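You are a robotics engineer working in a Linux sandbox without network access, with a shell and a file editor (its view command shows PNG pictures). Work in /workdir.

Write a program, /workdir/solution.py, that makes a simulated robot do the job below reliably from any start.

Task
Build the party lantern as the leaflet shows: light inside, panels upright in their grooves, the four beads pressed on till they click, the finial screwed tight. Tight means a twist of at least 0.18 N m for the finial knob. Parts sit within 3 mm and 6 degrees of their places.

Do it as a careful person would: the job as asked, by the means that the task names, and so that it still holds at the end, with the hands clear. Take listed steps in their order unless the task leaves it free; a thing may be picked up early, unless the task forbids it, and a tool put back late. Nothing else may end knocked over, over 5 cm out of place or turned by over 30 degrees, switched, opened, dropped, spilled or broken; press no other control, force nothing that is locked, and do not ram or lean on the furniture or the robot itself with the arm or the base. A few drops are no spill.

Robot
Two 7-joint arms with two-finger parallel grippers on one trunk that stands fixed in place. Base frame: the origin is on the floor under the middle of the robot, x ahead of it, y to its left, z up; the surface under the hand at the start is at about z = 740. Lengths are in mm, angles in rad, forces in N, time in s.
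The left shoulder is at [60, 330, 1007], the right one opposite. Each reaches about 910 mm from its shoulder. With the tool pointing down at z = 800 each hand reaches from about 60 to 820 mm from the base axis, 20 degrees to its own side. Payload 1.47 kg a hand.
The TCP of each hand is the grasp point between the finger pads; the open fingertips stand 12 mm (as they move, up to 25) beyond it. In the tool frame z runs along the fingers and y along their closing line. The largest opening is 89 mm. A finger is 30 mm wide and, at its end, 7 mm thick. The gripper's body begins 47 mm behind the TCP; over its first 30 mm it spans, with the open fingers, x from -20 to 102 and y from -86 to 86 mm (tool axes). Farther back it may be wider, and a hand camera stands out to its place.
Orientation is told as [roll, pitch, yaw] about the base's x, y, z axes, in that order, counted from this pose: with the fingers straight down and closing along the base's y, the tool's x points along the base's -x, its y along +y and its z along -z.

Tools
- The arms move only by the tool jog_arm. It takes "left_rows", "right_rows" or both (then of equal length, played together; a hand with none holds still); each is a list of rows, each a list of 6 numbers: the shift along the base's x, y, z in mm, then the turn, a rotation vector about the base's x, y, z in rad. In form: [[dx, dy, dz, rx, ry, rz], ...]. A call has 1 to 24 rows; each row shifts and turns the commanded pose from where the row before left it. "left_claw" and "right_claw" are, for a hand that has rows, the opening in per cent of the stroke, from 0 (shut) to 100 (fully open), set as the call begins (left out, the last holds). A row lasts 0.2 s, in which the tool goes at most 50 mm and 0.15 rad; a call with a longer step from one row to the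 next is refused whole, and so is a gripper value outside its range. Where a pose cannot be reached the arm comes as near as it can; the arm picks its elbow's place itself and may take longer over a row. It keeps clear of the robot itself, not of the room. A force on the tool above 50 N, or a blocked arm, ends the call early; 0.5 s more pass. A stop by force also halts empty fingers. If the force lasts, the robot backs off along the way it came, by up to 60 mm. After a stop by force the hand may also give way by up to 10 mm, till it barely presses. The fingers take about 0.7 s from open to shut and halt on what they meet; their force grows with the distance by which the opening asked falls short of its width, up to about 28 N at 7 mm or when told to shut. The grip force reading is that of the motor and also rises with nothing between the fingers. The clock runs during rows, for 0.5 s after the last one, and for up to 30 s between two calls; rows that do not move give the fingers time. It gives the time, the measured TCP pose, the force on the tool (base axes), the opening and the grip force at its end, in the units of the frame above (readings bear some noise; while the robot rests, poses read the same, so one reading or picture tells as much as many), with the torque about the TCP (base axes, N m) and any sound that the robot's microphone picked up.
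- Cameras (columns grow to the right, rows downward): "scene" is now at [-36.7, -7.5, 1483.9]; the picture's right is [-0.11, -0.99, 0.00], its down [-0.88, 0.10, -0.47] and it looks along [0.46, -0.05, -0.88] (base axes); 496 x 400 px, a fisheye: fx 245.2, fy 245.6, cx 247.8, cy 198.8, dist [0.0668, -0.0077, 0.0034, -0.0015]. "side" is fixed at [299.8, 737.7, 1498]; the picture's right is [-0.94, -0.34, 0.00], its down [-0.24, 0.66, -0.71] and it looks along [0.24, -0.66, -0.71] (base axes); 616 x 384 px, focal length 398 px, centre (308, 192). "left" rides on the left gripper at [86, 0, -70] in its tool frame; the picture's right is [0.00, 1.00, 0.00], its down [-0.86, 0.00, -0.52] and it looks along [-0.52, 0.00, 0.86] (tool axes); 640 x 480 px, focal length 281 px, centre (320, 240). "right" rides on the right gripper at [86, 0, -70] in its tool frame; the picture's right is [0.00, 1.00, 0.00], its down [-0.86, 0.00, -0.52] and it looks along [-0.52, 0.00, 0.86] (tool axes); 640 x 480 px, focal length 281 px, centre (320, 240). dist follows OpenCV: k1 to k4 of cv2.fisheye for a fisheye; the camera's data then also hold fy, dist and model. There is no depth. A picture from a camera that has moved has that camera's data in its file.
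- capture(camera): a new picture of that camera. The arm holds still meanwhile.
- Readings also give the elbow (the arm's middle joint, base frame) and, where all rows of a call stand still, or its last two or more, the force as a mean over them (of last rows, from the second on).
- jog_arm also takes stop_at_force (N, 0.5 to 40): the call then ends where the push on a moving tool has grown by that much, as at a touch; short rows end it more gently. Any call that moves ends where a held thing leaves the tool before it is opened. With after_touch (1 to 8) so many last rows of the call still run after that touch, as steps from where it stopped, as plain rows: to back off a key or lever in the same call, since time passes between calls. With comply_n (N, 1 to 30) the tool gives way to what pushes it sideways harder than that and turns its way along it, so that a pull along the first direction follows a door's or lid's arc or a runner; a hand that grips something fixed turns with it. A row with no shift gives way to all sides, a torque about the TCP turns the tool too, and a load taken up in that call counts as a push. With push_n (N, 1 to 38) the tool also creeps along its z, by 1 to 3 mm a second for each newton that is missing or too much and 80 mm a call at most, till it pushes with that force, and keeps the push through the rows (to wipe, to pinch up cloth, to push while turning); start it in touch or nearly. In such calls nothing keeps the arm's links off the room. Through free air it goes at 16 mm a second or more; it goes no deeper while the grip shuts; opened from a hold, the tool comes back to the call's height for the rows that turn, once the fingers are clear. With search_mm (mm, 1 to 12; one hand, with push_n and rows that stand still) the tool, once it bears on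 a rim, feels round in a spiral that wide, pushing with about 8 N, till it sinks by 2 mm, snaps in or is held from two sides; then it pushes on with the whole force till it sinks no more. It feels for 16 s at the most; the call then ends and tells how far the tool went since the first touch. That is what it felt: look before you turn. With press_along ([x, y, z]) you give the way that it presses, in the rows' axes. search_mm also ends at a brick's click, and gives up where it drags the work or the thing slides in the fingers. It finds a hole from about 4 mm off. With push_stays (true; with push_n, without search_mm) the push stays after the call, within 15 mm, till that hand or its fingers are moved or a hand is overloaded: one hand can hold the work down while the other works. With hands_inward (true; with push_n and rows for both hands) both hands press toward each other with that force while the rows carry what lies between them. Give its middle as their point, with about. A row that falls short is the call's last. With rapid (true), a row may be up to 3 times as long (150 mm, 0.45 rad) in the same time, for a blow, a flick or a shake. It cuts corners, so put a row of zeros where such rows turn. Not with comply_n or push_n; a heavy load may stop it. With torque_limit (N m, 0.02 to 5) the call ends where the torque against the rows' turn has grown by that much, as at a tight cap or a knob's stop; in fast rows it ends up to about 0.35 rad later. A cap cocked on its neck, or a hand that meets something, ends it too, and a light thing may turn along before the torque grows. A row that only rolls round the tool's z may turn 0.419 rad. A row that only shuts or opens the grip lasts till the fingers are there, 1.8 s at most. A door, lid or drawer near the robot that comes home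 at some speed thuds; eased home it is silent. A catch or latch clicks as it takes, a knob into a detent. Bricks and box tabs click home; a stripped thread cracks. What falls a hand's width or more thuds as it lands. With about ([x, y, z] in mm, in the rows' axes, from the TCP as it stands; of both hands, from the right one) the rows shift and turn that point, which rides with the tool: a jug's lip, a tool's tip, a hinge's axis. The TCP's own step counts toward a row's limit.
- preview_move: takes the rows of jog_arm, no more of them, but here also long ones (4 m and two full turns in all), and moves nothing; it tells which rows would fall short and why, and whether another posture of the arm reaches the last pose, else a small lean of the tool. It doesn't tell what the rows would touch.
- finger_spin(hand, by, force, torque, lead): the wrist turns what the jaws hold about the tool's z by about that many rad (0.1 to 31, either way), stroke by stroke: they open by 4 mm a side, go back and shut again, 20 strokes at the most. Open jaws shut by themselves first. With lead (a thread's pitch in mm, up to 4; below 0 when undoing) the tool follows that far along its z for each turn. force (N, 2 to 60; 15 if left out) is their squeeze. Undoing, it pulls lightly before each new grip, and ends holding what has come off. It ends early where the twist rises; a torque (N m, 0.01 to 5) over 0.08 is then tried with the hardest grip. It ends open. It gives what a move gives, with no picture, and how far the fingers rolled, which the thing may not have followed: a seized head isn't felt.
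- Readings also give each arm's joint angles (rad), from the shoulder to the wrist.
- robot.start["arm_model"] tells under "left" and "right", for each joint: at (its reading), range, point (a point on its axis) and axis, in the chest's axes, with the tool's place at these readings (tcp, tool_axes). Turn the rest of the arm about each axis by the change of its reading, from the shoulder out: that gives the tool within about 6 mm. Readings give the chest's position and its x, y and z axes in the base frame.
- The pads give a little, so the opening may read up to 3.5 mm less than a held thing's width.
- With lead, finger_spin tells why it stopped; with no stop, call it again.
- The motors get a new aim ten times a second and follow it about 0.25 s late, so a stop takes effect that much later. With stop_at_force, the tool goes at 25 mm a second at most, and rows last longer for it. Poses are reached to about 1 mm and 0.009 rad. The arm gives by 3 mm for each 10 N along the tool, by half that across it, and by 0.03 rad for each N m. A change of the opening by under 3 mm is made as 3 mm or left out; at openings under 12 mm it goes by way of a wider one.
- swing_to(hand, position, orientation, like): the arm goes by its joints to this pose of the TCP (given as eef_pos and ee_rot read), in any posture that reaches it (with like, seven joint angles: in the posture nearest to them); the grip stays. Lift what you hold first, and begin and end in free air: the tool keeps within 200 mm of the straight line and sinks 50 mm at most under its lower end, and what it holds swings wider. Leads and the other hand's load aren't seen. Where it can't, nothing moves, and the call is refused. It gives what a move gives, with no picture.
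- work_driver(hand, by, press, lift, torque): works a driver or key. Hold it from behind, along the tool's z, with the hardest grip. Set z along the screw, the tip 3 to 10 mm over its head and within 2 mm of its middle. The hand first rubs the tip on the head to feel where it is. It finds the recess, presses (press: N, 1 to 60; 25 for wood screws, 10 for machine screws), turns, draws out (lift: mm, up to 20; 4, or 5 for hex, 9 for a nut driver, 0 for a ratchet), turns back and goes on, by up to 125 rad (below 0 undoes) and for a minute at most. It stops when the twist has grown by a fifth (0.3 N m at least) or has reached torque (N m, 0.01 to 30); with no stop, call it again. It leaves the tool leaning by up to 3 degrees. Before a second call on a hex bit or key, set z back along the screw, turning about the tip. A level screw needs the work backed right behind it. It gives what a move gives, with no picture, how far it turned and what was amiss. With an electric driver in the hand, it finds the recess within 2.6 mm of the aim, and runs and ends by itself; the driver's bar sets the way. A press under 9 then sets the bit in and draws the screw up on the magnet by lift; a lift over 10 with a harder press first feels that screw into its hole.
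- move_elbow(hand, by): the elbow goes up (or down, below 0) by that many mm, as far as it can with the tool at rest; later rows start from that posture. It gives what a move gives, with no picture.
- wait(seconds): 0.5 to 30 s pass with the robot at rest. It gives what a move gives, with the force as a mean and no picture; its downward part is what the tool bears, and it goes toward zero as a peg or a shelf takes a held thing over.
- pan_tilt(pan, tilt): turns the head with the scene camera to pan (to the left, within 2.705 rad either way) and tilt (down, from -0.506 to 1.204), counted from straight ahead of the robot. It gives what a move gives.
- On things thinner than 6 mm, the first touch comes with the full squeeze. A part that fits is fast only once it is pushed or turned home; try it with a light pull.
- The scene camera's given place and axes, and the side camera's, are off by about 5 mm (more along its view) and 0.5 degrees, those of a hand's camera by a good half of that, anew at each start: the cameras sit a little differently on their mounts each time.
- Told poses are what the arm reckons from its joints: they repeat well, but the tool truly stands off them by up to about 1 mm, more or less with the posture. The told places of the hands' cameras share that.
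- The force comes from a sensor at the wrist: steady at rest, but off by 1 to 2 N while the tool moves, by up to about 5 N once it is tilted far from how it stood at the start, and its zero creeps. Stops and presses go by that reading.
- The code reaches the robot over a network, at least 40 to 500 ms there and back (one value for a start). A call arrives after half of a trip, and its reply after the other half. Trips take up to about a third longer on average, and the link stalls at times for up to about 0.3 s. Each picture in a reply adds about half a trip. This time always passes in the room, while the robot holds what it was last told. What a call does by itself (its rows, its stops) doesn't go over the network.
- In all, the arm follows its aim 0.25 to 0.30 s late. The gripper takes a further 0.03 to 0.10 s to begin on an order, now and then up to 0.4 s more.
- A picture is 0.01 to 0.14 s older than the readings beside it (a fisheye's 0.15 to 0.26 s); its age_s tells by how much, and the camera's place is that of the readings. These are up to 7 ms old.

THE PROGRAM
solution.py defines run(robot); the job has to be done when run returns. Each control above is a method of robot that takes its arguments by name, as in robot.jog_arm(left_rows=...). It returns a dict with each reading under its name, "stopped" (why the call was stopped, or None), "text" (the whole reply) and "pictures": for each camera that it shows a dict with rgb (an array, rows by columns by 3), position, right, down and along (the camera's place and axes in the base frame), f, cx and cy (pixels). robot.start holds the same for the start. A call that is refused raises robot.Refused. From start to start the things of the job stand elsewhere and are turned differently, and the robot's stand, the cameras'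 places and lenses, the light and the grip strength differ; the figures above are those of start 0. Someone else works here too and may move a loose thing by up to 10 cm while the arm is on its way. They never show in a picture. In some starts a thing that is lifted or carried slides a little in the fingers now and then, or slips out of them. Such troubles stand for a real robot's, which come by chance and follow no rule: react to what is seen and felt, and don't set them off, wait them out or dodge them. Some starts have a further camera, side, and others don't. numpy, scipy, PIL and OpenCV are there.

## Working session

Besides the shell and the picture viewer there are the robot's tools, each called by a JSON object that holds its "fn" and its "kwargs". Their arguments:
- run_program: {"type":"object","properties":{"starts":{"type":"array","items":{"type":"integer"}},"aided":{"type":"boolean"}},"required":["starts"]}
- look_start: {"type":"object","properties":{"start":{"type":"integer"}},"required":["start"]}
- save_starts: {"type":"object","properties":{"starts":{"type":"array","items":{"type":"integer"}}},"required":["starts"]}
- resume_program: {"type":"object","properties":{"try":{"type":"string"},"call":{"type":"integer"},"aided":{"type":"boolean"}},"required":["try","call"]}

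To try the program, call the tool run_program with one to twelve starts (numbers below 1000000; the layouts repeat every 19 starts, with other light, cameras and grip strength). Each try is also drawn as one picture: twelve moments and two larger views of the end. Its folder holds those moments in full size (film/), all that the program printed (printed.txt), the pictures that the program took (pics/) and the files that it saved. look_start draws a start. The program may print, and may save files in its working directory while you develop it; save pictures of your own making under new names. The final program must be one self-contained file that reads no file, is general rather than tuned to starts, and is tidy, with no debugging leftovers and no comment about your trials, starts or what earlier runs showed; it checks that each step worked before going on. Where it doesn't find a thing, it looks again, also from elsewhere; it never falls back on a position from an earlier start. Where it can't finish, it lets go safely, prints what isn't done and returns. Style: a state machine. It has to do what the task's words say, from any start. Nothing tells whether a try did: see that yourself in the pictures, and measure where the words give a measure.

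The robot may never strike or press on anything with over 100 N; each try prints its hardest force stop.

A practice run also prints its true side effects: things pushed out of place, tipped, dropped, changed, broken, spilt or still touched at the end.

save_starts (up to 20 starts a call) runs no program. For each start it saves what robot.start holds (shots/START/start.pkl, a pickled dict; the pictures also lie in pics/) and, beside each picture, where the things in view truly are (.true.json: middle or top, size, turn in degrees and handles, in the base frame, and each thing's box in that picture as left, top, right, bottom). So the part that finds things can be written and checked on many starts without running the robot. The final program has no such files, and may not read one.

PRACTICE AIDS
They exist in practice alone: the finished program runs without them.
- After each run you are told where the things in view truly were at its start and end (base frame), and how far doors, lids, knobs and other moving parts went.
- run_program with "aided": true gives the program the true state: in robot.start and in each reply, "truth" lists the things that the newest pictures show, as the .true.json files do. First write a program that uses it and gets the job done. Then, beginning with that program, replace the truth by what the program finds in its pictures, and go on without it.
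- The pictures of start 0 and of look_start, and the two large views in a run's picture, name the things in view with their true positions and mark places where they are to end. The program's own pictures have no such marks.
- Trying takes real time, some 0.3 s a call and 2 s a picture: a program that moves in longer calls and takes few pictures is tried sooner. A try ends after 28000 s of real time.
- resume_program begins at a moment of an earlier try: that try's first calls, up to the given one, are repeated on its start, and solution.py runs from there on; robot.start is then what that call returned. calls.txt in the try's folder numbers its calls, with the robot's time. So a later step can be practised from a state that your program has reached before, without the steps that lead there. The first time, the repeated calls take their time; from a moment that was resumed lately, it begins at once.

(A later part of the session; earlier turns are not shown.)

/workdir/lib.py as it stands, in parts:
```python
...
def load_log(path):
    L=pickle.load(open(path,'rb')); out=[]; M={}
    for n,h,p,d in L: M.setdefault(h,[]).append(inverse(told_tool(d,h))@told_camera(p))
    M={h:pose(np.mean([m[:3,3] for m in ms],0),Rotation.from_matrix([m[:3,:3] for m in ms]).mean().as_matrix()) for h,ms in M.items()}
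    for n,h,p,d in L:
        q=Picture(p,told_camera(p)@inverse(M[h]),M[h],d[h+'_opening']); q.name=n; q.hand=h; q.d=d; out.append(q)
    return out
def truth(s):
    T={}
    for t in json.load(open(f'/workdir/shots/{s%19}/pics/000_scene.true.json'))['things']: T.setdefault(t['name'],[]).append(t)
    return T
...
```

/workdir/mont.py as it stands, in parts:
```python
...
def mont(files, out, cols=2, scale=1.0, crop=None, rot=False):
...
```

```bash
cd /workdir && cat dims.py cal2.py mont.py solution.py; python3 -c "
import pickle
L=pickle.load(open('runs/002_start0/log.pkl','rb')); print([n for n,c in L])
from lib import *
for s in (2,4,16):
    print([ (p.name,p.hand) for p in load_log(f'runs/004_start{s}/log.pkl')])
print(json.dumps(truth(0))[:3000])
"; ls runs/002_start0/pics
```

```text
from lib import *
import inspect
from scipy.spatial import cKDTree
import scipy.sparse as sp
def defaults(f): return {k:v.default for k,v in inspect.signature(f).parameters.items()}
class Joint:
    """params: name -> (values, spread). obs: dict(pic, shape=key, at=fn(P)->pose in base frame given tool, deps=[names], others)"""
    def __init__(s): s.v={}; s.sp={}; s.obs=[]; s.shapes={}
    def par(s,n,spread):
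        if n not in s.v: s.sp[n]=np.array(spread,float); s.v[n]=np.zeros(len(spread))
    def shape(s,key,builder,free,**fixed):
        s.shapes[key]=(builder,list(free),{**defaults(builder),**fixed}); s.par(('dim',key),list(free.values()))
    def dims(s,key,v=None):
        b,names,d=s.shapes[key]; v=s.v['dim',key] if v is None else v
        return {**d,**{n:d[n]+x for n,x in zip(names,v)}}
    def build(s,key,v=None): return s.shapes[key][0](**s.dims(key,v))
    def picture(s,pic,mkey,err=(.3,.3,.3,.0007,.0007,.0007)):
        if not hasattr(pic,'m0'): pic.m0=pic.mount; pic.t0=pic.tool
        pic.mkey=('mount',mkey); s.par(pic.mkey,[4,4,10,.01,.01,.01]); s.par(('pic',id(pic)),err); s.par(('bias',mkey),[.3])
    def add(s,pic,key,at,deps,others=lambda V:[],fingers=True):
        s.obs.append(dict(pic=pic,key=key,at=at,deps=[pic.mkey,('pic',id(pic)),('bias',pic.mkey[1])]+deps,others=others,fingers=fingers))
    def setpic(s,p,V):
        p.mount=nudged(p.m0,V[p.mkey],p.m0[:3,:3]); p.tool=nudged(p.t0,V['pic',id(p)])
    def run(s,reaches):
        names=list(s.v); off=np.cumsum([0]+[len(s.v[n]) for n in names]); ix=dict(zip(names,off)); N=off[-1]
        spread=np.concatenate([s.sp[n] for n in names])
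        for reach in reaches:
            S={k:s.build(k) for k in s.shapes}
            SP={k:[s.build(k,s.v['dim',k]+0.05*e) for e in np.eye(len(s.v['dim',k]))] for k in s.shapes}
            H=np.zeros((N,N)); g=np.zeros(N); allr={}
            for o in s.obs:
                p=o['pic']; s.setpic(p,s.v); at=o['at'](s.v,p); oth=o['others'](s.v)+(p.fingers() if o['fingers'] else [])
                m=Match(p,S[o['key']],at,oth,reach)
                if not len(m.off): continue
                def f(V):
                    s.setpic(p,V); return m.misses(inverse(p.camera)@o['at'](V,p))+V['bias',p.mkey[1]][0]
                r=f(s.v); J=[]; cols=[]
                for n in o['deps']:
                    for k in range(len(s.v[n])):
                        e=min(s.sp[n][k],1)*1e-3; V=dict(s.v); V[n]=s.v[n].copy(); V[n][k]+=e
                        J.append((f(V)-r)/e); cols.append(ix[n]+k)
                s.setpic(p,s.v); tc=inverse(p.camera)@at; px=p.pixels(apply(tc,m.points))
                e0=S[o['key']].edges; i0=cKDTree(e0[:,:3]).query(m.points)[1]; feat=lambda e: np.c_[e[:,:3],6*(e[:,6:9]+e[:,9:12])]
                for k,S2 in enumerate(SP[o['key']]):
                    if not hasattr(S2,'tree'): S2.tree=cKDTree(feat(S2.edges))
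                    e2=S2.edges[S2.tree.query(feat(e0[i0]))[1]]
                    q=e2[:,:3]+e2[:,3:6]*((m.points-e2[:,:3])*e2[:,3:6]).sum(1)[:,None]
                    d=((p.pixels(apply(tc,q))-px)*m.normals).sum(1)/0.05
                    d[np.linalg.norm(q-m.points,axis=1)>0.3]=0
                    J.append(d); cols.append(ix['dim',o['key']]+k)
                J=np.array(J).T; w=m.weights/(1+(r/(.3*reach))**2); cols=np.array(cols)
                H[np.ix_(cols,cols)]+=J.T@(J*w[:,None]); g[cols]+=J.T@(w*r); allr.setdefault(o['key'],[]).append(r[m.weights>.5])
            x=np.concatenate([s.v[n] for n in names])
            Hn=H*spread[:,None]*spread+np.eye(N); x=x-spread*np.linalg.solve(Hn,g*spread+x/spread)
            s.sd=np.sqrt(np.diag(np.linalg.inv(Hn)))*spread
            for n in names: s.v[n]=x[ix[n]:ix[n]+len(s.v[n])]
        for o in s.obs: s.setpic(o['pic'],s.v)
        print('median miss',{k:round(float(np.median(np.abs(np.concatenate(r)))),3) for k,r in allr.items()})
        for k in s.shapes:
            print(k,', '.join(f"{n}={s.dims(k)[n]:.2f}(±{s.sd[ix['dim',k]+i]:.2f})" for i,n in enumerate(s.shapes[k][1])))
from dims import *
import sys; ALL=len(sys.argv)>1
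J=Joint(); keep=[]
J.shape('base',base_shape,dict(half=.2,top=3,rod=2,radius=1,height=.02,taper=1,tip=1,socket=1,ring=3,rise=3),height=146,top=18,rod=55,ring=24,radius=2.6,socket=10.3)
J.shape('finger',finger_shape,dict(pad=1,plate=1,inset=1,skin=1,thick=1,inner=1,tip=3),tip=2.0)
for s in (2,4,16):
    P=load_log(f'runs/004_start{s}/log.pkl'); t=truth(s)['lantern base'][0]
    B0=upright([*t['centre'][:2],749],math.radians(t['yaw']))
    for p in P:
        k=('B',s,p.hand); J.par(k,[1,1,.5,.001,.001,.02]); J.picture(p,(s,p.hand))
        if p.name in('base','start'): J.add(p,'base',lambda V,p,k=k,B0=B0:nudged(B0,V[k]),[k])
        if p.opening>80 or ALL:
          for i in (0,1): J.add(p,'finger',lambda V,p,i=i:p.fingers()[i][1],[],fingers=False)
    keep.append((P,B0,s))
J.run([14,12,10,8,6,4,3,2,2,2])
for n,v in J.v.items():
    if n[0] in('mount','B'): print(n,v[:3],v[3:]*1000)
    if n[0]=='bias': print(n,v)
print(np.std([v for n,v in J.v.items() if n[0]=='pic'],0)*[1,1,1,1000,1000,1000])
base=J.build('base'); F=J.build('finger'); F.isfinger=1
ims=[]
for P,B0,s in keep:
    ims.append(draw(P[2],[(base,nudged(B0,J.v['B',s,'left']))],size=630))
    p=P[{2:3,4:7,16:9}[s]]
    ims.append(draw(p,[(F,a) for _,a in p.fingers()],crop=[400,270,560,430] if s==2 else [230,270,410,430],size=630))
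mont(ims[::2]+ims[1::2],'v/a.png',3)
import sys, numpy as np, cv2
from PIL import Image
def mont(files, out, cols=2, scale=1.0, crop=None, rot=False):
    ims=[]
    for f in files:
        im=np.array(Image.open(f).convert('RGB')) if isinstance(f,str) else f
        if crop: im=im[crop[1]:crop[3],crop[0]:crop[2]]
        if rot: im=im[::-1,::-1]
        im=cv2.resize(np.ascontiguousarray(im),None,fx=scale,fy=scale,interpolation=cv2.INTER_CUBIC if scale>=1 else cv2.INTER_AREA)
        if isinstance(f,str): cv2.putText(im,f[-28:],(3,14),0,0.45,(255,255,0),1)
        ims.append(im)
    h=max(i.shape[0] for i in ims); w=max(i.shape[1] for i in ims)
    rows=(len(ims)+cols-1)//cols
    M=np.zeros((rows*h,cols*w,3),np.uint8)
    for k,i in enumerate(ims):
        M[(k//cols)*h:(k//cols)*h+i.shape[0],(k%cols)*w:(k%cols)*w+i.shape[1]]=i
    Image.fromarray(M).save(out)
if __name__=='__main__':
    import argparse
    a=argparse.ArgumentParser(); a.add_argument('out'); a.add_argument('files',nargs='+'); a.add_argument('-c',type=int,default=2); a.add_argument('-s',type=float,default=1); a.add_argument('--crop',type=int,nargs=4); a.add_argument('-r',action='store_true')
    a=a.parse_args(); mont(a.files,a.out,a.c,a.s,a.crop,a.r)
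import numpy as np, pickle, math, time
from scipy.spatial.transform import Rotation as Rot
R0=np.diag([-1.,1.,-1.])
def Rof(rpy): return Rot.from_euler('xyz',rpy).as_matrix()@R0
def Rz(a): return Rot.from_rotvec([0,0,a]).as_matrix()
def Ry(a): return Rot.from_rotvec([0,a,0]).as_matrix()
class A:
    def __init__(s,robot): s.r=robot; s.last=robot.start; s.log=[]
    def pose(s,h): return np.array(s.last[h+'_eef_pos']),Rof(s.last[h+'_ee_rot'])
    def go(s,h,p,R,claw=None,v=45,w=0.14,**k):
        p0,Ra=s.pose(h); d=np.array(p)-p0; rv=Rot.from_matrix(R@Ra.T).as_rotvec()
        n=max(1,int(math.ceil(max(np.linalg.norm(d)/v,np.linalg.norm(rv)/w))))
        rows=[list(d/n)+list(rv/n)]*n
        t=time.time()
        while rows:
            kw={h+'_rows':rows[:24]}; kw.update(k)
            if claw is not None: kw[h+'_claw']=claw
            s.last=s.r.jog_arm(**kw); rows=rows[24:]
            if s.last['stopped']: break
        p1,R1=s.pose(h)
        print('go',h,np.round(p,1),'err',np.round(p1-p,1),np.round(Rot.from_matrix(R1@R.T).as_rotvec(),3),s.last['stopped'],s.last['clock'],'rt %.1f'%(time.time()-t), s.last[h+'_joint angles'])
    def still(s,h,claw=None,n=1):
        kw={h+'_rows':[[0]*6]*n}
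        if claw is not None: kw[h+'_claw']=claw
        s.last=s.r.jog_arm(**kw)
        print('still',s.last[h+'_eef_pos'],s.last[h+'_opening'],s.last[h+'_gripper_force'],s.last['clock'])
    def cap(s,h,name):
        t=time.time()
        c=s.r.capture(camera=h); s.log.append((name,h,c['pictures'][h],{k:v for k,v in s.last.items() if k not in('pictures',)}))
        print('cap',name,'rt %.1f'%(time.time()-t))
        return c
    def view(s,h,target,dist,rpy,name,off=(0,0)):
        R=Rof(rpy); al=R@np.array([-.517,0,.856]); dn=R@np.array([-.856,0,-.517]); 
        cam=np.array(target)-al*dist+dn*off[0]
        s.go(h,cam-R@np.array([86,0,-70.]),R); s.cap(h,name)
    def save(s): pickle.dump(s.log,open('log.pkl','wb'))
def run(robot):
    print('t0',time.time())
    a=A(robot)
    T={}
    for t in robot.start['truth']: T.setdefault(t['name'],[]).append(np.array(t['centre']))
    B=T['lantern base'][0]; B[2]=790
    a.cap('left','start'); a.cap('right','start')
    a.go('right',[350,-380,1080],Rof([0,0,-0.3]))
    for rpy,d in (([0,0,0],270),([0,0.4,0],260),([0,0.2,1.57],260),([0,0.1,4.0-2*math.pi],260)):
        if rpy[2]<0: a.go('left',a.pose('left')[0]+[0,0,30],Rof([0,0,3]))
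        a.view('left',B,d,rpy,'base',(20,0))
    a.go('left',a.pose('left')[0]+[0,0,30],Rof([0,0,2]))
    a.go('left',[400,300,1000],Rof([0,0,1]))
    for o in (70,45,22,5):
        a.still('left',o); a.cap('left','own%d'%o)
    def raw(rows,**k):
        p0,R0_=a.pose('left'); t=a.last['clock']
        a.last=robot.jog_arm(left_rows=rows,**k); p1,R1=a.pose('left')
        print('raw',np.round(np.sum(rows,0),3),'moved',np.round(p1-p0,2),np.round(Rot.from_matrix(R1@R0_.T).as_rotvec(),3),'at',p1,a.last['left_ee_rot'],'dt %.1f'%(a.last['clock']-t),a.last['left_wrist_force'],a.last['stopped'])
    raw([[0]*6]); raw([[0.5,0,0,0,0,0]]); raw([[0.5,0,0,0,0,0]]); raw([[-.5,0,0,0,0,0]]); raw([[0,.3,0,0,0,0]]); raw([[0,.3,0,0,0,0]]);raw([[0,-.6,0,0,0,0]]); raw([[0,0,0,0.004,0,0]]); raw([[0,0,0,-0.004,0,0]])
    raw([[0,0,-20,0,0,0]]*3); raw([[0]*6]); raw([[0,0,20,0,0,0]]*3); raw([[0]*6]); raw([[50,0,0,0,0,0]]*3); raw([[0]*6]); raw([[-50,0,0,0,0,0]]*3+[[0]*6]);raw([[0]*6])
    raw([[0,0,-5,0,0,0]]*4,stop_at_force=5); raw([[0,0,5,0,0,0]]*4); raw([[0,0,0,0,0,.4]]*3); raw([[0,0,0,0,0,-.4]]*3);
    a.go('left',[350,380,1080],Rof([0,0,0.5]))
    for rpy,d in (([0,0,0],270),([0,0.4,0],260),([0,0.2,-1.57],260),([0,0.1,-4.0+2*math.pi],260)):
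        if rpy[2]>0: a.go('right',a.pose('right')[0]+[0,0,30],Rof([0,0,-3]))
        a.view('right',B,d,rpy,'base',(20,0))
    a.save()
    print('t1',time.time())
['leaflet', 'leaflet2', 'leaflet3', 'roof', 'roof', 'finial', 'sroof', 'sroof', 'light', 'frame', 'base', 'post', 'post', 'panel', 'bead']
[('start', 'left'), ('start', 'right'), ('base', 'left'), ('base', 'left'), ('base', 'left'), ('base', 'left'), ('own70', 'left'), ('own45', 'left'), ('own22', 'left'), ('own5', 'left'), ('base', 'right'), ('base', 'right'), ('base', 'right'), ('base', 'right')]
[('start', 'left'), ('start', 'right'), ('base', 'left'), ('base', 'left'), ('base', 'left'), ('base', 'left'), ('own70', 'left'), ('own45', 'left'), ('own22', 'left'), ('own5', 'left'), ('base', 'right'), ('base', 'right'), ('base', 'right'), ('base', 'right')]
[('start', 'left'), ('start', 'right'), ('base', 'left'), ('base', 'left'), ('base', 'left'), ('base', 'left'), ('own70', 'left'), ('own45', 'left'), ('own22', 'left'), ('own5', 'left'), ('base', 'right'), ('base', 'right'), ('base', 'right'), ('base', 'right')]
{"lantern base": [{"name": "lantern base", "centre": [542.0, 142.0, 822.0], "size": [150.0, 150.0, 146.0], "yaw": -88.0, "tilt": 0, "foot_top_z": [749.0, 895.0], "box": [165, 115, 213, 174]}], "battery light": [{"name": "battery light", "centre": [373.0, -258.0, 768.0], "size": [38.0, 38.0, 47.0], "yaw": 118.0, "tilt": 23, "foot_top_z": [737.0, 800.0], "box": [299, 173, 312, 187]}], "lantern post": [{"name": "lantern post", "centre": [408.0, 293.0, 804.0], "size": [20.0, 20.0, 110.0], "yaw": -88.0, "tilt": 0, "foot_top_z": [749.0, 859.0], "box": [135, 171, 154, 193]}, {"name": "lantern post", "centre": [468.0, 295.0, 804.0], "size": [20.0, 20.0, 110.0], "yaw": -88.0, "tilt": 0, "foot_top_z": [749.0,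 859.0], "box": [137, 155, 154, 179]}, {"name": "lantern post", "centre": [528.0, 297.0, 804.0], "size": [20.0, 20.0, 110.0], "yaw": -88.0, "tilt": 0, "foot_top_z": [749.0, 859.0], "box": [138, 142, 156, 166]}, {"name": "lantern post", "centre": [588.0, 299.0, 804.0], "size": [20.0, 20.0, 110.0], "yaw": -88.0, "tilt": 0, "foot_top_z": [749.0, 859.0], "box": [139, 129, 156, 154]}], "blossom panel": [{"name": "blossom panel", "centre": [402.0, 423.0, 799.0], "size": [96.0, 4.0, 101.0], "yaw": -88.0, "tilt": 2, "foot_top_z": [749.0, 850.0], "box": [92, 179, 129, 196]}, {"name": "blossom panel", "centre": [462.0, 425.0, 799.0], "size": [96.0, 4.0, 101.0], "yaw": -88.0, "tilt": 2, "foot_top_z": [749.0, 850.0], "box": [95, 164, 130, 181]}, {"name": "blossom panel", "centre": [522.0, 427.0, 799.0], "size": [96.0, 4.0, 101.0], "yaw": -88.0, "tilt": 2, "foot_top_z": [749.0, 850.0], "box": [98, 151, 132, 167]}, {"name": "blossom panel", "centre": [582.0, 428.0, 799.0], "size": [96.0, 4.0, 101.0], "yaw": -88.0, "tilt": 2, "foot_top_z": [749.0, 850.0], "box": [101, 137, 134, 155]}], "top frame": [{"name": "top frame", "centre": [586.0, -42.0, 755.0], "size": [144.0, 144.0, 12.0], "yaw": -88.0, "tilt": 0, "foot_top_z": [749.0, 761.0], "box": [217, 124, 260, 157]}], "large roof": [{"name": "large roof", "centre": [420.0, -36.0, 804.0], "size": [132.0, 132.0, 110.0], "yaw": 82.0, "tilt": 0, "foot_top_z": [749.0, 859.0], "box": [221, 155, 261, 189]}], "small roof": [{"name": "small roof", "centre": [666.0, -240.0, 761.0], "size": [80.0, 80.0, 26.0], "yaw": -86.0, "tilt": 12, "foot_top_z": [740.0, 782.0], "box": [273, 116, 295, 130]}], "corner bead": [{"name": "corner bead", "centre": [351.0, 305.0, 759.0], "size": [18.0, 18.0, 21.0], "yaw": 140.0, "tilt": 0, "foot_top_z": [749.0, 770.0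]}, {"name": "corner bead", "centre": [439.0, 371.0, 759.0], "size": [18.0, 18.0, 21.0], "yaw": -100.0, "tilt": 0, "foot_top_z": [749.0, 770.0]}, {"name": "corner bead", "centre": [322.0, 382.0, 749.0], "size": [18.0, 18.0, 21.0], "yaw": 68.0, "tilt": 90, "foot_top_z": [738.0, 760.0]}]}
000_left.json
000_left.png
000_right.json
000_right.png
000_scene.json
000_scene.png
000_side.json
000_side.png
003_right.json
003_right.png
006_right.json
006_right.png
008_right.json
008_right.png
012_right.json
012_right.png
014_right.json
014_right.png
018_right.json
018_right.png
020_right.json
020_right.png
023_right.json
023_right.png
025_right.json
025_right.png
028_right.json
028_right.png
032_left.json
032_left.png
034_left.json
034_left.png
036_left.json
036_left.png
039_left.json
039_left.png
041_left.json
041_left.png
```

View /workdir/start0/pics/000_side.png

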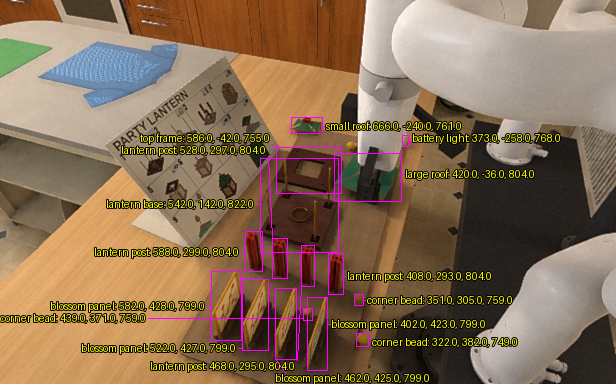

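View /workdir/start0/pics/000_scene.png

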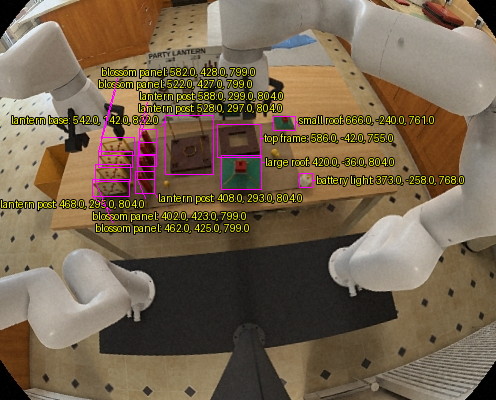

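```bash
cd /workdir && python3 mont.py v/a.png runs/002_start0/pics/012_right.png runs/002_start0/pics/014_right.png runs/002_start0/pics/018_right.png runs/002_start0/pics/020_right.png runs/002_start0/pics/023_right.png runs/002_start0/pics/025_right.png -c 3 -r && python3 mont.py v/b.png runs/002_start0/pics/028_right.png runs/002_start0/pics/032_left.png runs/002_start0/pics/034_left.png runs/002_start0/pics/036_left.png runs/002_start0/pics/039_left.png runs/002_start0/pics/041_left.png -c 3 -r
```

```text
(no output)
```

View /workdir/v/a.png

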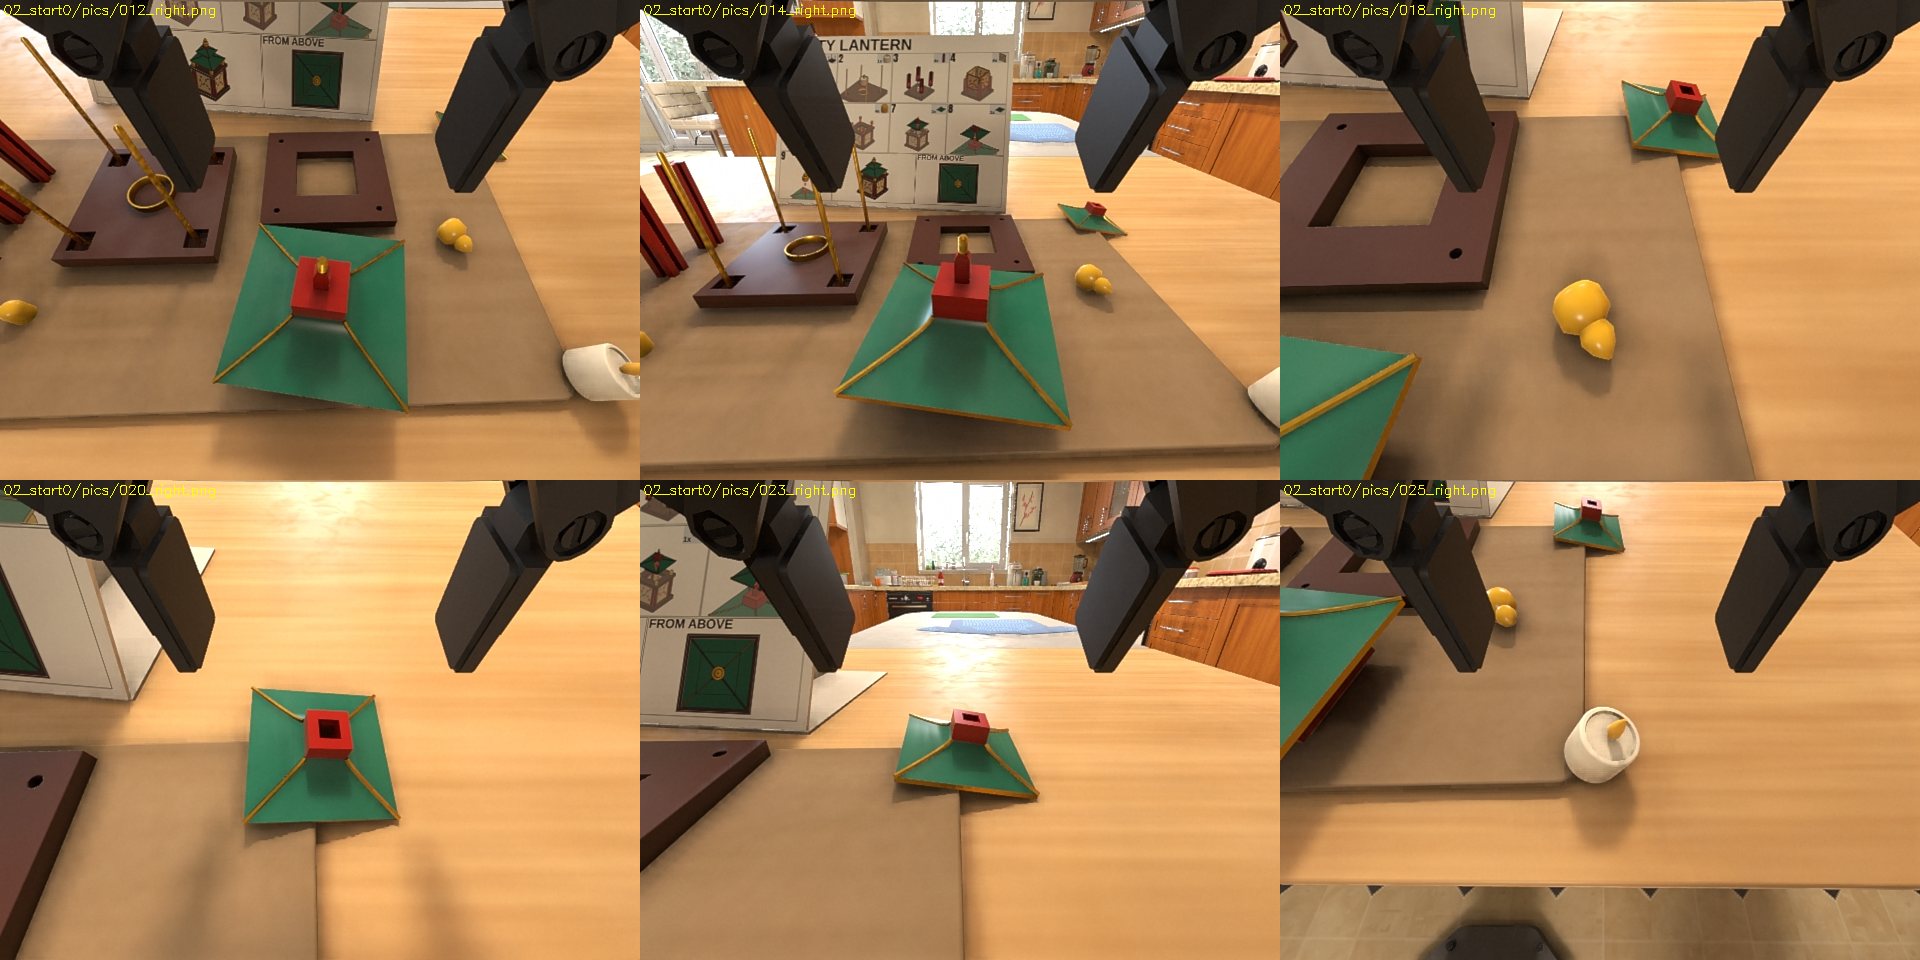

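View /workdir/v/b.png

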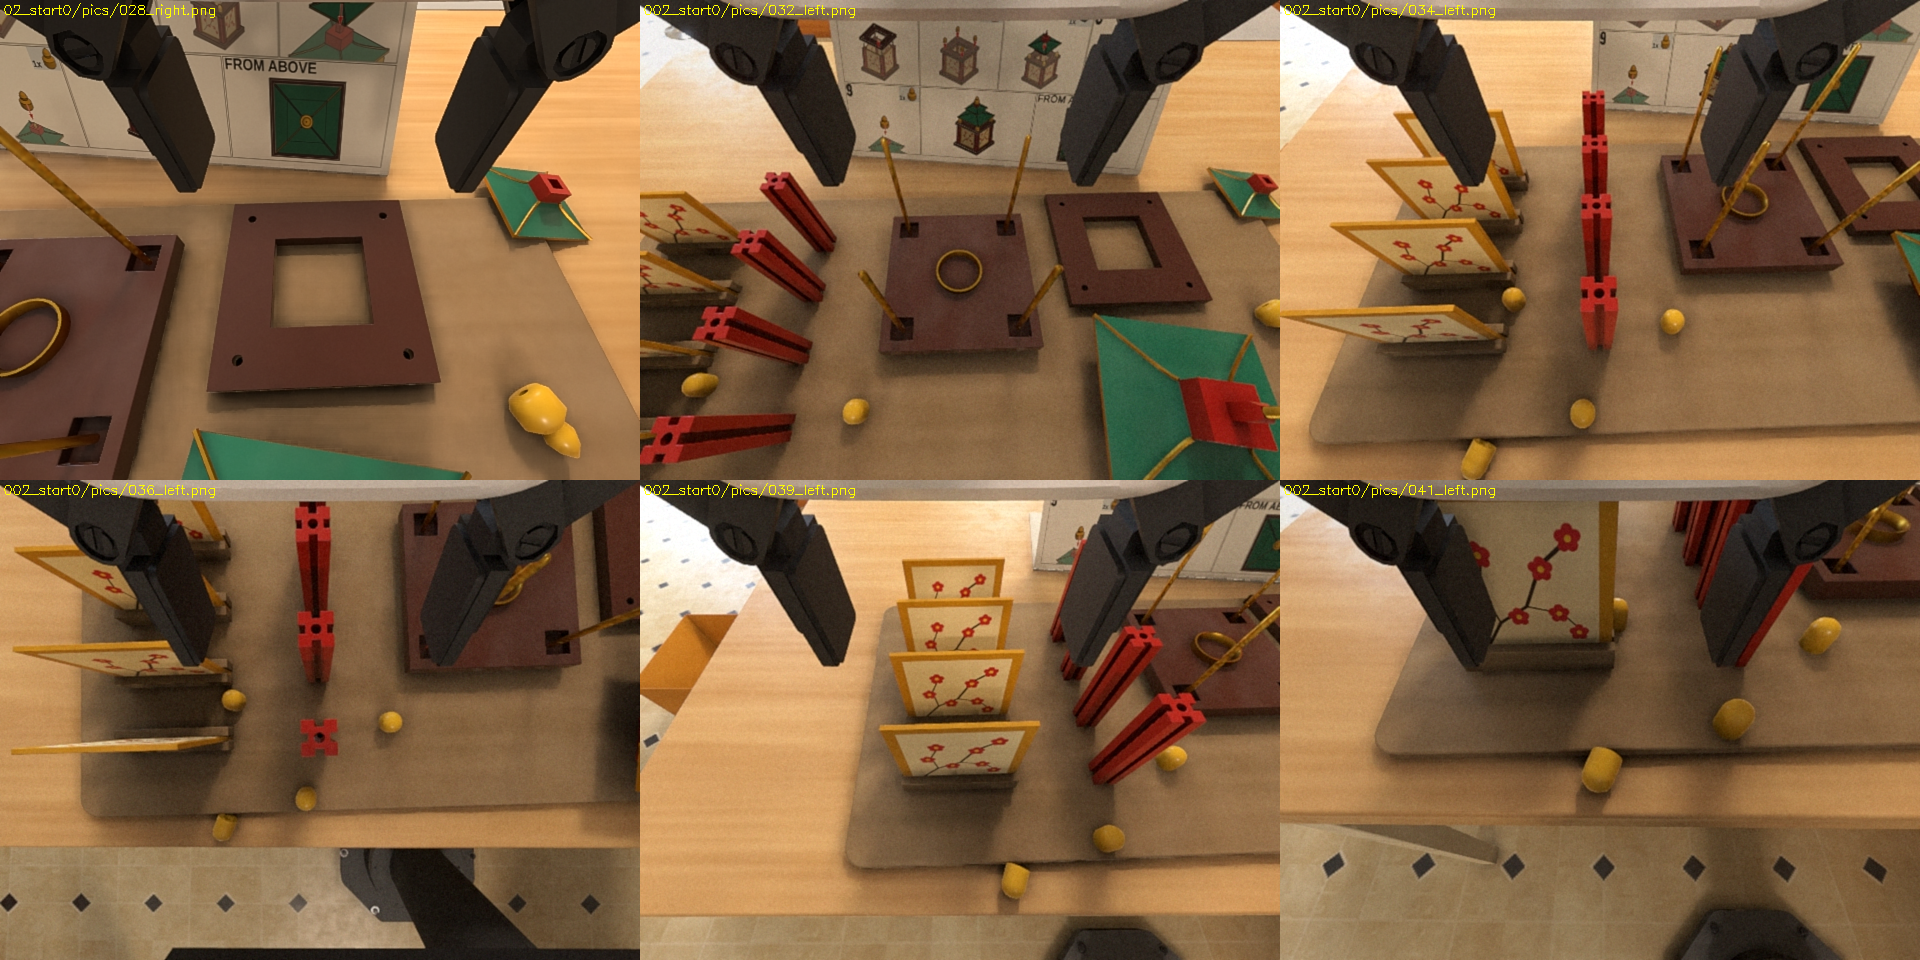

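```bash
cd /workdir && cat > z.py <<'E'
import sys,numpy as np,cv2
from PIL import Image
from mont import mont
def crop(f,cx,cy,h,size=480,g=0.8):
    im=np.array(Image.open(f).convert('RGB'))[::-1,::-1]
    im=cv2.copyMakeBorder(np.ascontiguousarray(im),200,200,200,200,cv2.BORDER_CONSTANT)[cy+200-h:cy+200+h,cx+200-h:cx+200+h]
    return cv2.resize((255*(im/255)**g).astype('u1'),(size,size),interpolation=cv2.INTER_CUBIC)
if __name__=='__main__':
    d='runs/002_start0/pics/'
    mont([crop(d+'018_right.png',305,320,50),crop(d+'028_right.png',545,420,50),crop(d+'025_right.png',322,265,50),crop(d+'023_right.png',327,272,80),
      crop(d+'014_right.png',322,285,60),crop(d+'041_left.png',322,290,35),crop(d+'041_left.png',455,240,35),crop(d+'036_left.png',320,258,30),
      crop(d+'041_left.png',300,150,70),crop(d+'036_left.png',215,240,50),crop(d+'025_right.png',70,190,90),crop(d+'020_right.png',325,270,85)],'v/a.png',4)
E
python3 z.py
```

```text
(no output)
```

View /workdir/v/a.png

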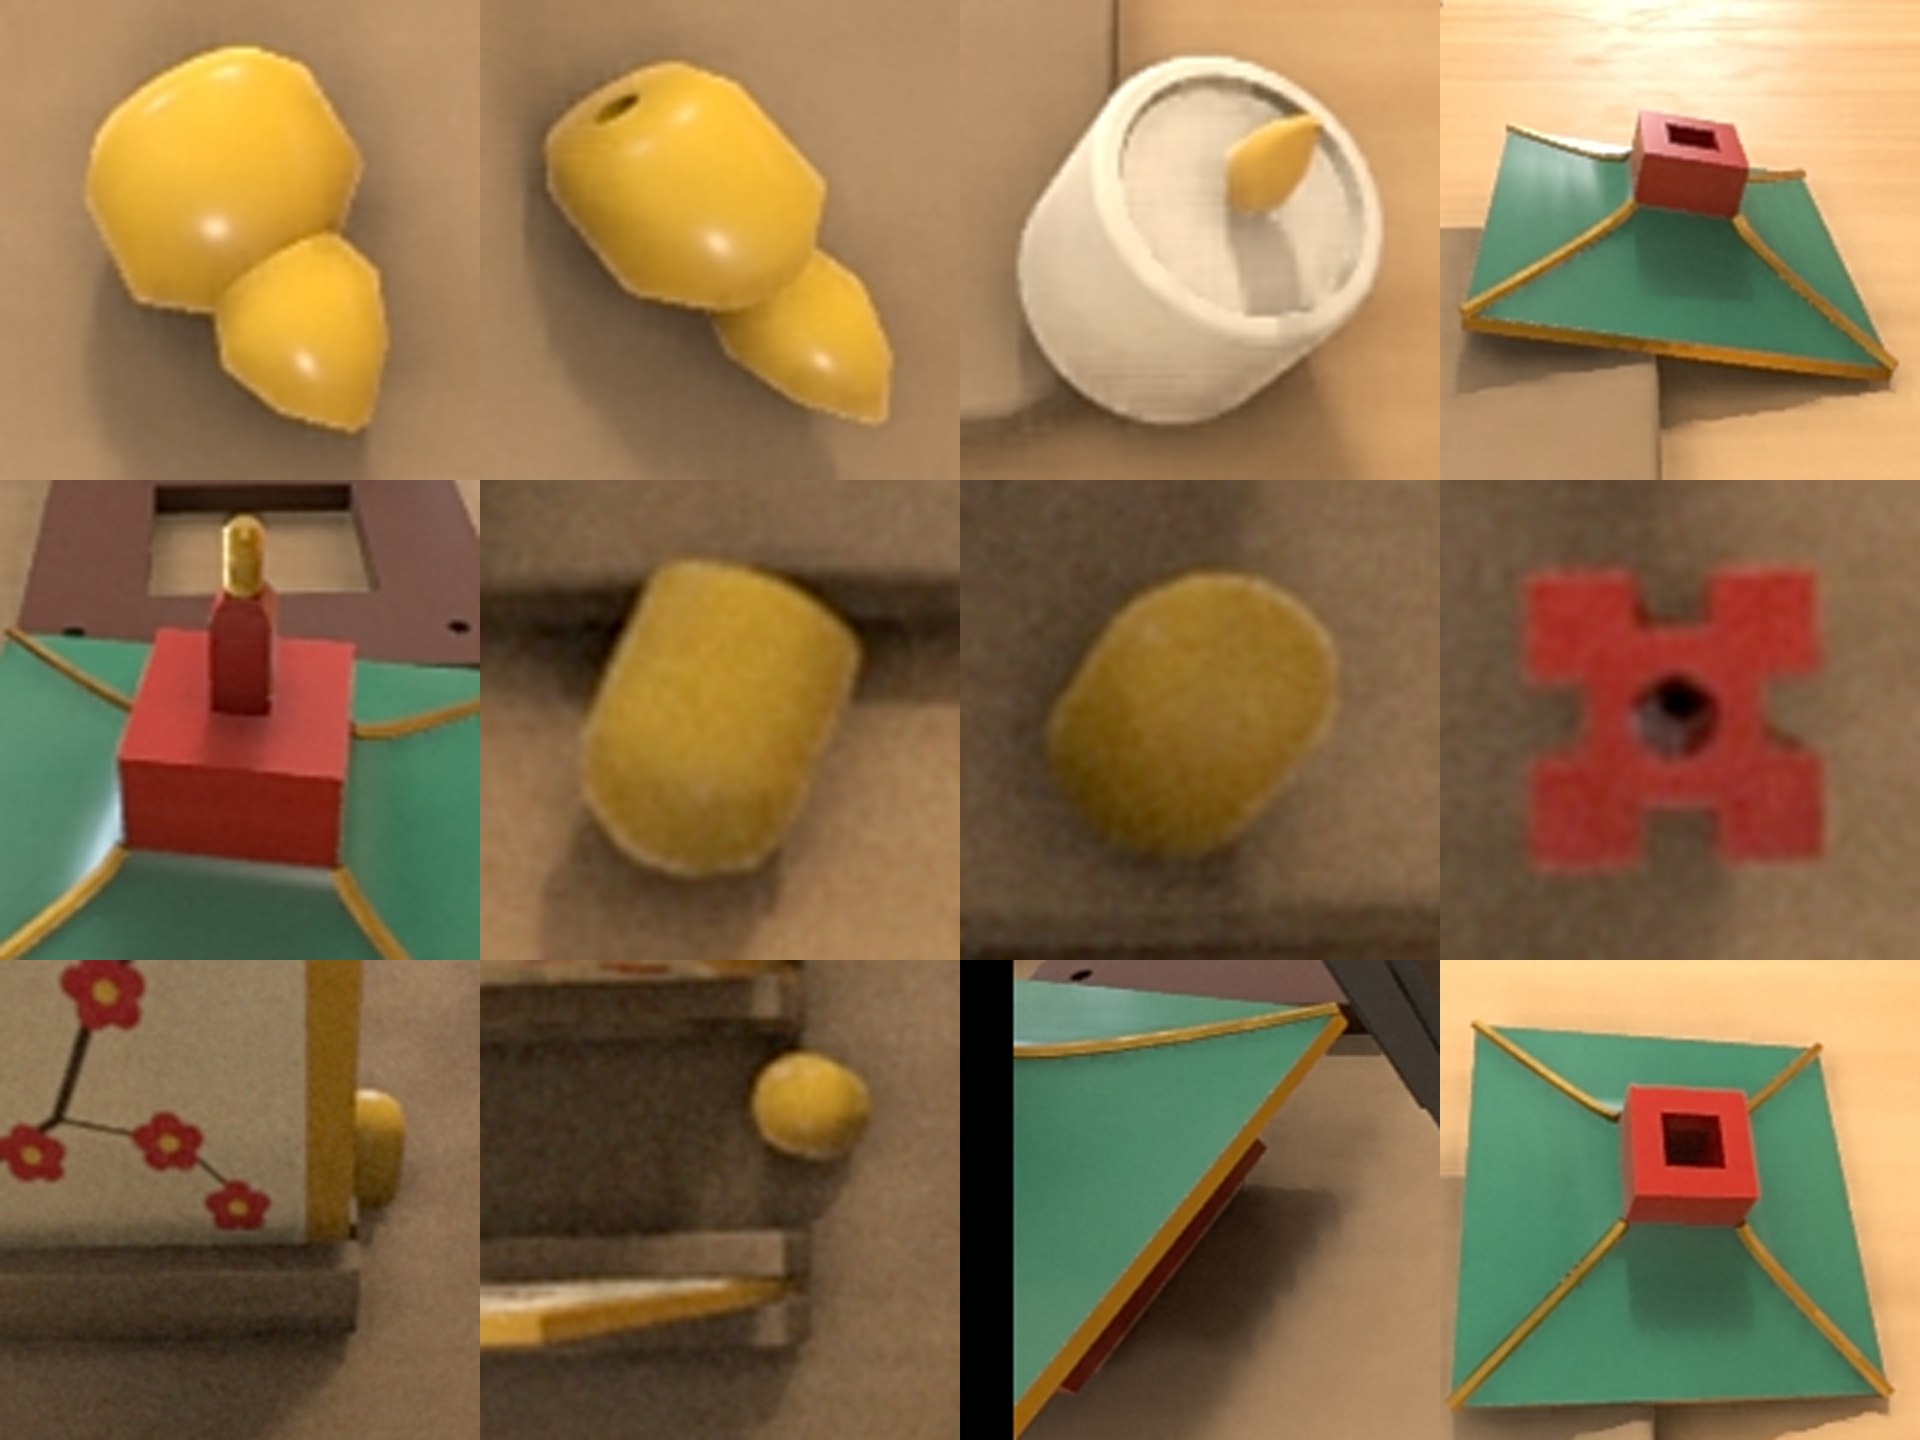

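```bash
cd /workdir && grep -E "^(raw|go|still)" runs/004_start2/printed.txt | cut -c1-200; head -5 runs/004_start2/calls.txt | cut -c1-300; python3 - <<'E'
import pickle
s=pickle.load(open('/workdir/shots/0/start.pkl','rb'))
print(s.keys()); print(s['arm_model'])
E
```

```text
go right [ 350 -380 1080] err [-0.1  0.  -0.5] [ 0.001 -0.004 -0.002] None 2.7 rt 4.8 [0.908, -0.902, -0.646, 2.239, -0.497, 1.676, -2.428]
go left [413.5  51.  961.5] err [-0.1  0.9 -0.1] [0.    0.    0.004] None 5.4 rt 6.5 [0.784, -0.059, -0.115, 2.122, -0.007, 1.077, -2.466]
go left [484.6  51.  952.2] err [-1.1 -1.1  0.5] [ 0.002 -0.002 -0.003] None 8.2 rt 5.9 [0.627, 0.438, -0.169, 1.485, 0.243, 1.588, -2.723]
go left [450.   52.7 955.9] err [-0.  -0.1 -0.1] [-0.007 -0.002 -0.001] None 11.9 rt 8.8 [0.75, -0.035, -0.201, 2.149, 0.211, 0.927, -1.14]
go left [450.   52.6 985.8] err [ 0.2  0.2 -0.3] [ 0.005  0.006 -0.002] None 15.7 rt 8.0 [0.73, 0.024, -0.113, 1.958, 0.002, 1.168, 0.473]
go left [459.7  62.3 955.2] err [0.3 0.3 0.1] [-0.001 -0.003  0.003] None 18.2 rt 5.9 [0.73, 0.042, -0.099, 2.032, -0.112, 1.059, 1.548]
go left [460.   62.6 985.3] err [-0.1 -0.3  0.3] [-0.004 -0.002 -0.002] None 22.6 rt 8.8 [0.658, 0.026, -0.068, 1.958, 0.003, 1.155, -0.557]
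go left [ 400  300 1000] err [-0.9  0.  -1.3] [-0.004 -0.003 -0.002] None 25.1 rt 6.2 [0.529, -0.503, -0.375, 2.388, -0.185, 1.227, -1.883]
still [399.1, 300.1, 999.6] 61.9 0.1 26.7
still [399.1, 300.1, 999.6] 40.0 0.1 28.6
still [399.1, 300.1, 999.6] 20.0 0.1 30.5
still [399.1, 300.1, 999.6] 3.9 0.0 32.4
raw [0 0 0 0 0 0] moved [0. 0. 0.] [0. 0. 0.] at [399.1 300.1 999.6] [-0.004, 0.0, 1.002] dt 1.6 [-0.1, -0.1, -0.1] None
raw [0.5 0.  0.  0.  0.  0. ] moved [ 1.  -0.1 -0.2] [0. 0. 0.] at [400.1 300.  999.4] [-0.004, 0.0, 1.002] dt 1.1 [0.0, -0.1, 0.1] None
raw [0.5 0.  0.  0.  0.  0. ] moved [0.  0.  0.1] [0. 0. 0.] at [400.1 300.  999.5] [-0.004, 0.0, 1.002] dt 1.0 [-0.1, 0.0, 0.1] None
raw [-0.5  0.   0.   0.   0.   0. ] moved [0. 0. 0.] [0. 0. 0.] at [400.1 300.  999.5] [-0.004, 0.0, 1.002] dt 1.1 [-0.1, 0.1, 0.2] None
raw [0.  0.3 0.  0.  0.  0. ] moved [0. 0. 0.] [0. 0. 0.] at [400.1 300.  999.5] [-0.004, 0.0, 1.002] dt 1.1 [0.1, 0.1, 0.1] None
raw [0.  0.3 0.  0.  0.  0. ] moved [0. 0. 0.] [0. 0. 0.] at [400.1 300.  999.5] [-0.004, 0.0, 1.002] dt 1.1 [0.0, 0.0, 0.1] None
raw [ 0.  -0.6  0.   0.   0.   0. ] moved [0. 0. 0.] [0. 0. 0.] at [400.1 300.  999.5] [-0.004, 0.0, 1.002] dt 1.1 [0.0, 0.1, 0.3] None
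raw [0.    0.    0.    0.004 0.    0.   ] moved [ 0.  -0.1  0. ] [0.009 0.001 0.   ] at [400.1 299.9 999.5] [0.002, -0.007, 1.002] dt 1.0 [0.0, -0.1, 0.4] None
raw [ 0.     0.     0.    -0.004  0.     0.   ] moved [0. 0. 0.] [-0.001 -0.002 -0.   ] at [400.1 299.9 999.5] [0.0, -0.007, 1.002] dt 1.1 [0.2, 0.0, 0.7] None
raw [  0   0 -60   0   0   0] moved [ -0.7  -0.1 -60.1] [0.001 0.002 0.   ] at [399.4 299.8 939.4] [0.002, -0.007, 1.002] dt 1.4 [-0.1, 0.0, -0.1] None
raw [0 0 0 0 0 0] moved [ 0.  -0.2  0.3] [-0.001 -0.002 -0.   ] at [399.4 299.6 939.7] [0.0, -0.007, 1.002] dt 1.1 [0.1, -0.1, 0.0] None
raw [ 0  0 60  0  0  0] moved [ 1.4  0.3 59.3] [0.001 0.002 0.   ] at [400.8 299.9 999. ] [0.002, -0.007, 1.002] dt 2.3 [0.3, 0.2, 0.2] None
raw [0 0 0 0 0 0] moved [0. 0. 0.] [-0.001 -0.002 -0.   ] at [400.8 299.9 999. ] [0.0, -0.007, 1.002] dt 1.0 [0.1, 0.4, 0.1] None
raw [150   0   0   0   0   0] moved [150.5   0.8   0.4] [-0.008  0.008 -0.002] at [551.3 300.7 999.4] [0.002, 0.004, 1.0] dt 1.5 [-0.1, -0.1, 0.6] None
raw [0 0 0 0 0 0] moved [-0.1 -0.9 -0.2] [ 0.001 -0.003  0.   ] at [551.2 299.8 999.2] [0.0, 0.002, 1.0] dt 1.1 [-0.2, -0.2, 0.2] None
raw [-150    0    0    0    0    0] moved [-150.3   -0.2    0.5] [-0.001 -0.002  0.   ] at [400.9 299.6 999.7] [-0.002, 0.002, 1.0] dt 1.8 [-0.1, 0.0, 0.1] None
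raw [0 0 0 0 0 0] moved [ 0.   0.  -0.1] [ 0.001  0.002 -0.   ] at [400.9 299.6 999.6] [0.0, 0.002, 1.0] dt 1.0 [0.1, 0.0, -0.1] None
raw [  0   0 -20   0   0   0] moved [  0.4   0.4 -20.2] [0.    0.    0.002] at [401.3 300.  979.4] [0.0, 0.002, 1.002] dt 1.7 [0.4, -0.1, 0.1] None
raw [ 0  0 20  0  0  0] moved [-0.4  0.1 20.2] [-0.    -0.002 -0.002] at [400.9 300.1 999.6] [-0.002, 0.001, 1.0] dt 1.7 [-0.1, 0.1, -0.1] None
raw [0.  0.  0.  0.  0.  1.2] moved [0.3 0.1 0. ] [1.000e-03 2.000e-03 1.201e+00] at [401.2 300.2 999.6] [0.0, 0.0, 2.201] dt 1.4 [-0.1, 0.0, 0.0] None
raw [ 0.   0.   0.   0.   0.  -1.2] moved [-0.2 -0.4 -0.1] [-0.002 -0.002 -1.208] at [401.  299.8 999.5] [-0.002, 0.002, 0.993] dt 1.5 [0.2, 0.0, 0.4] None
go left [ 350  380 1080] err [-0.4  0.8 -0.8] [ 0.005 -0.003  0.008] None 61.8 rt 4.1 [0.585, -0.754, -0.492, 2.262, -0.335, 1.569, -2.423]
go right [413.5  51.  961.5] err [ 0.6 -0.4  0. ] [ 0.004  0.003 -0.004] None 65.7 rt 9.6 [1.342, 0.199, -0.565, 1.848, 0.122, 1.127, -2.405]
go right [484.6  51.  952.2] err [0.2 0.9 1.6] [0.001 0.    0.005] None 67.8 rt 4.5 [0.932, 0.723, -0.518, 1.107, 0.518, 1.749, -2.681]
go right [450.   49.3 955.9] err [-0.2 -0.5 -1.2] [ 0.001 -0.    -0.004] None 71.6 rt 8.1 [1.534, 0.246, -0.883, 1.909, 0.417, 0.984, -1.108]
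go right [449.8  48.8 984.7] err [-0.5 -0.1 -0.6] [0.003 0.007 0.003] None 75.2 rt 8.2 [1.691, 0.454, -1.126, 1.677, 0.429, 1.288, 0.335]
go right [459.7  39.7 955.2] err [-0.3  0.9  0.5] [-0.002 -0.002  0.002] None 78.5 rt 7.8 [1.813, 0.667, -1.325, 1.712, 0.569, 1.272, 1.234]
1 0.2 s capture
2 0.7 s capture
3 2.7 s jog_arm
4 5.4 s jog_arm
5 5.7 s capture
dict_keys(['stopped', 'text', 'clock', 'left_eef_pos', 'left_ee_rot', 'left_wrist_force', 'left_ft_torque', 'left_opening', 'left_gripper_force', 'left_joint angles', 'left_elbow', 'right_eef_pos', 'right_ee_rot', 'right_wrist_force', 'right_ft_torque', 'right_opening', 'right_gripper_force', 'right_joint angles', 'right_elbow', 'chest position', 'chest axes', 'head pan, tilt', 'pictures', 'arm_model'])
{'left': {'at': [0.82275, -0.69063, -0.45832, 2.19754, -0.28571, 1.58197, -2.68554], 'range': [[-3.05433, 3.05433], [-2.02458, 2.05949], [-3.05433, 3.05433], [-0.05236, 3.15905], [-3.05433, 3.05433], [-1.65806, 3.10669], [-3.05433, 3.05433]], 'point': [[60.0, 330.0, 0.0], [60.0, 330.0, 0.0], [-67.0, 466.8, 225.9], [-25.2, 456.0, 255.8], [291.1, 325.1, 333.8], [291.1, 325.1, 333.8], [359.3, 291.6, 236.8]], 'axis': [[0.0, 0.0, -1.0], [0.7331, 0.6801, 0.0], [0.4333, -0.467, -0.7708], [0.4255, 0.86, -0.2818], [-0.8976, 0.4406, -0.0106], [0.4406, 0.8977, 0.0], [0.0005, -0.0002, 1.0]], 'slides': [False, False, False, False, False, False, False], 'tcp': [359.2, 291.6, 87.0], 'tool_axes': [[-1.0, 0.0003, 0.0005], [0.0003, 1.0, 0.0002], [-0.0005, 0.0002, -1.0]]}, 'right': {'at': [0.64211, -0.15254, 0.06021, 1.86907, 0.01012, 1.42384, -2.44032], 'range': [[-3.05433, 3.05433], [-2.02458, 2.05949], [-3.05433, 3.05433], [-0.05236, 3.15905], [-3.05433, 3.05433], [-1.65806, 3.10669], [-3.05433, 3.05433]], 'point': [[60.0, -330.0, 0.0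], [60.0, -330.0, 0.0], [24.3, -356.7, 289.6], [63.9, -323.1, 297.6], [331.2, -96.9, 324.4], [331.2, -96.9, 324.4], [389.3, -47.8, 227.5]], 'axis': [[0.0, 0.0, 1.0], [-0.5989, 0.8008, 0.0], [-0.1217, -0.091, 0.9884], [-0.6455, 0.7637, -0.0091], [0.7565, 0.6376, -0.1455], [-0.6444, 0.7647, 0.0009], [0.0002, 0.0014, -1.0]], 'slides': [False, False, False, False, False, False, False], 'tcp': [389.4, -47.6, 77.7], 'tool_axes': [[-1.0, 0.001, -0.0002], [0.001, 1.0, 0.0014], [0.0002, 0.0014, -1.0]]}}
```

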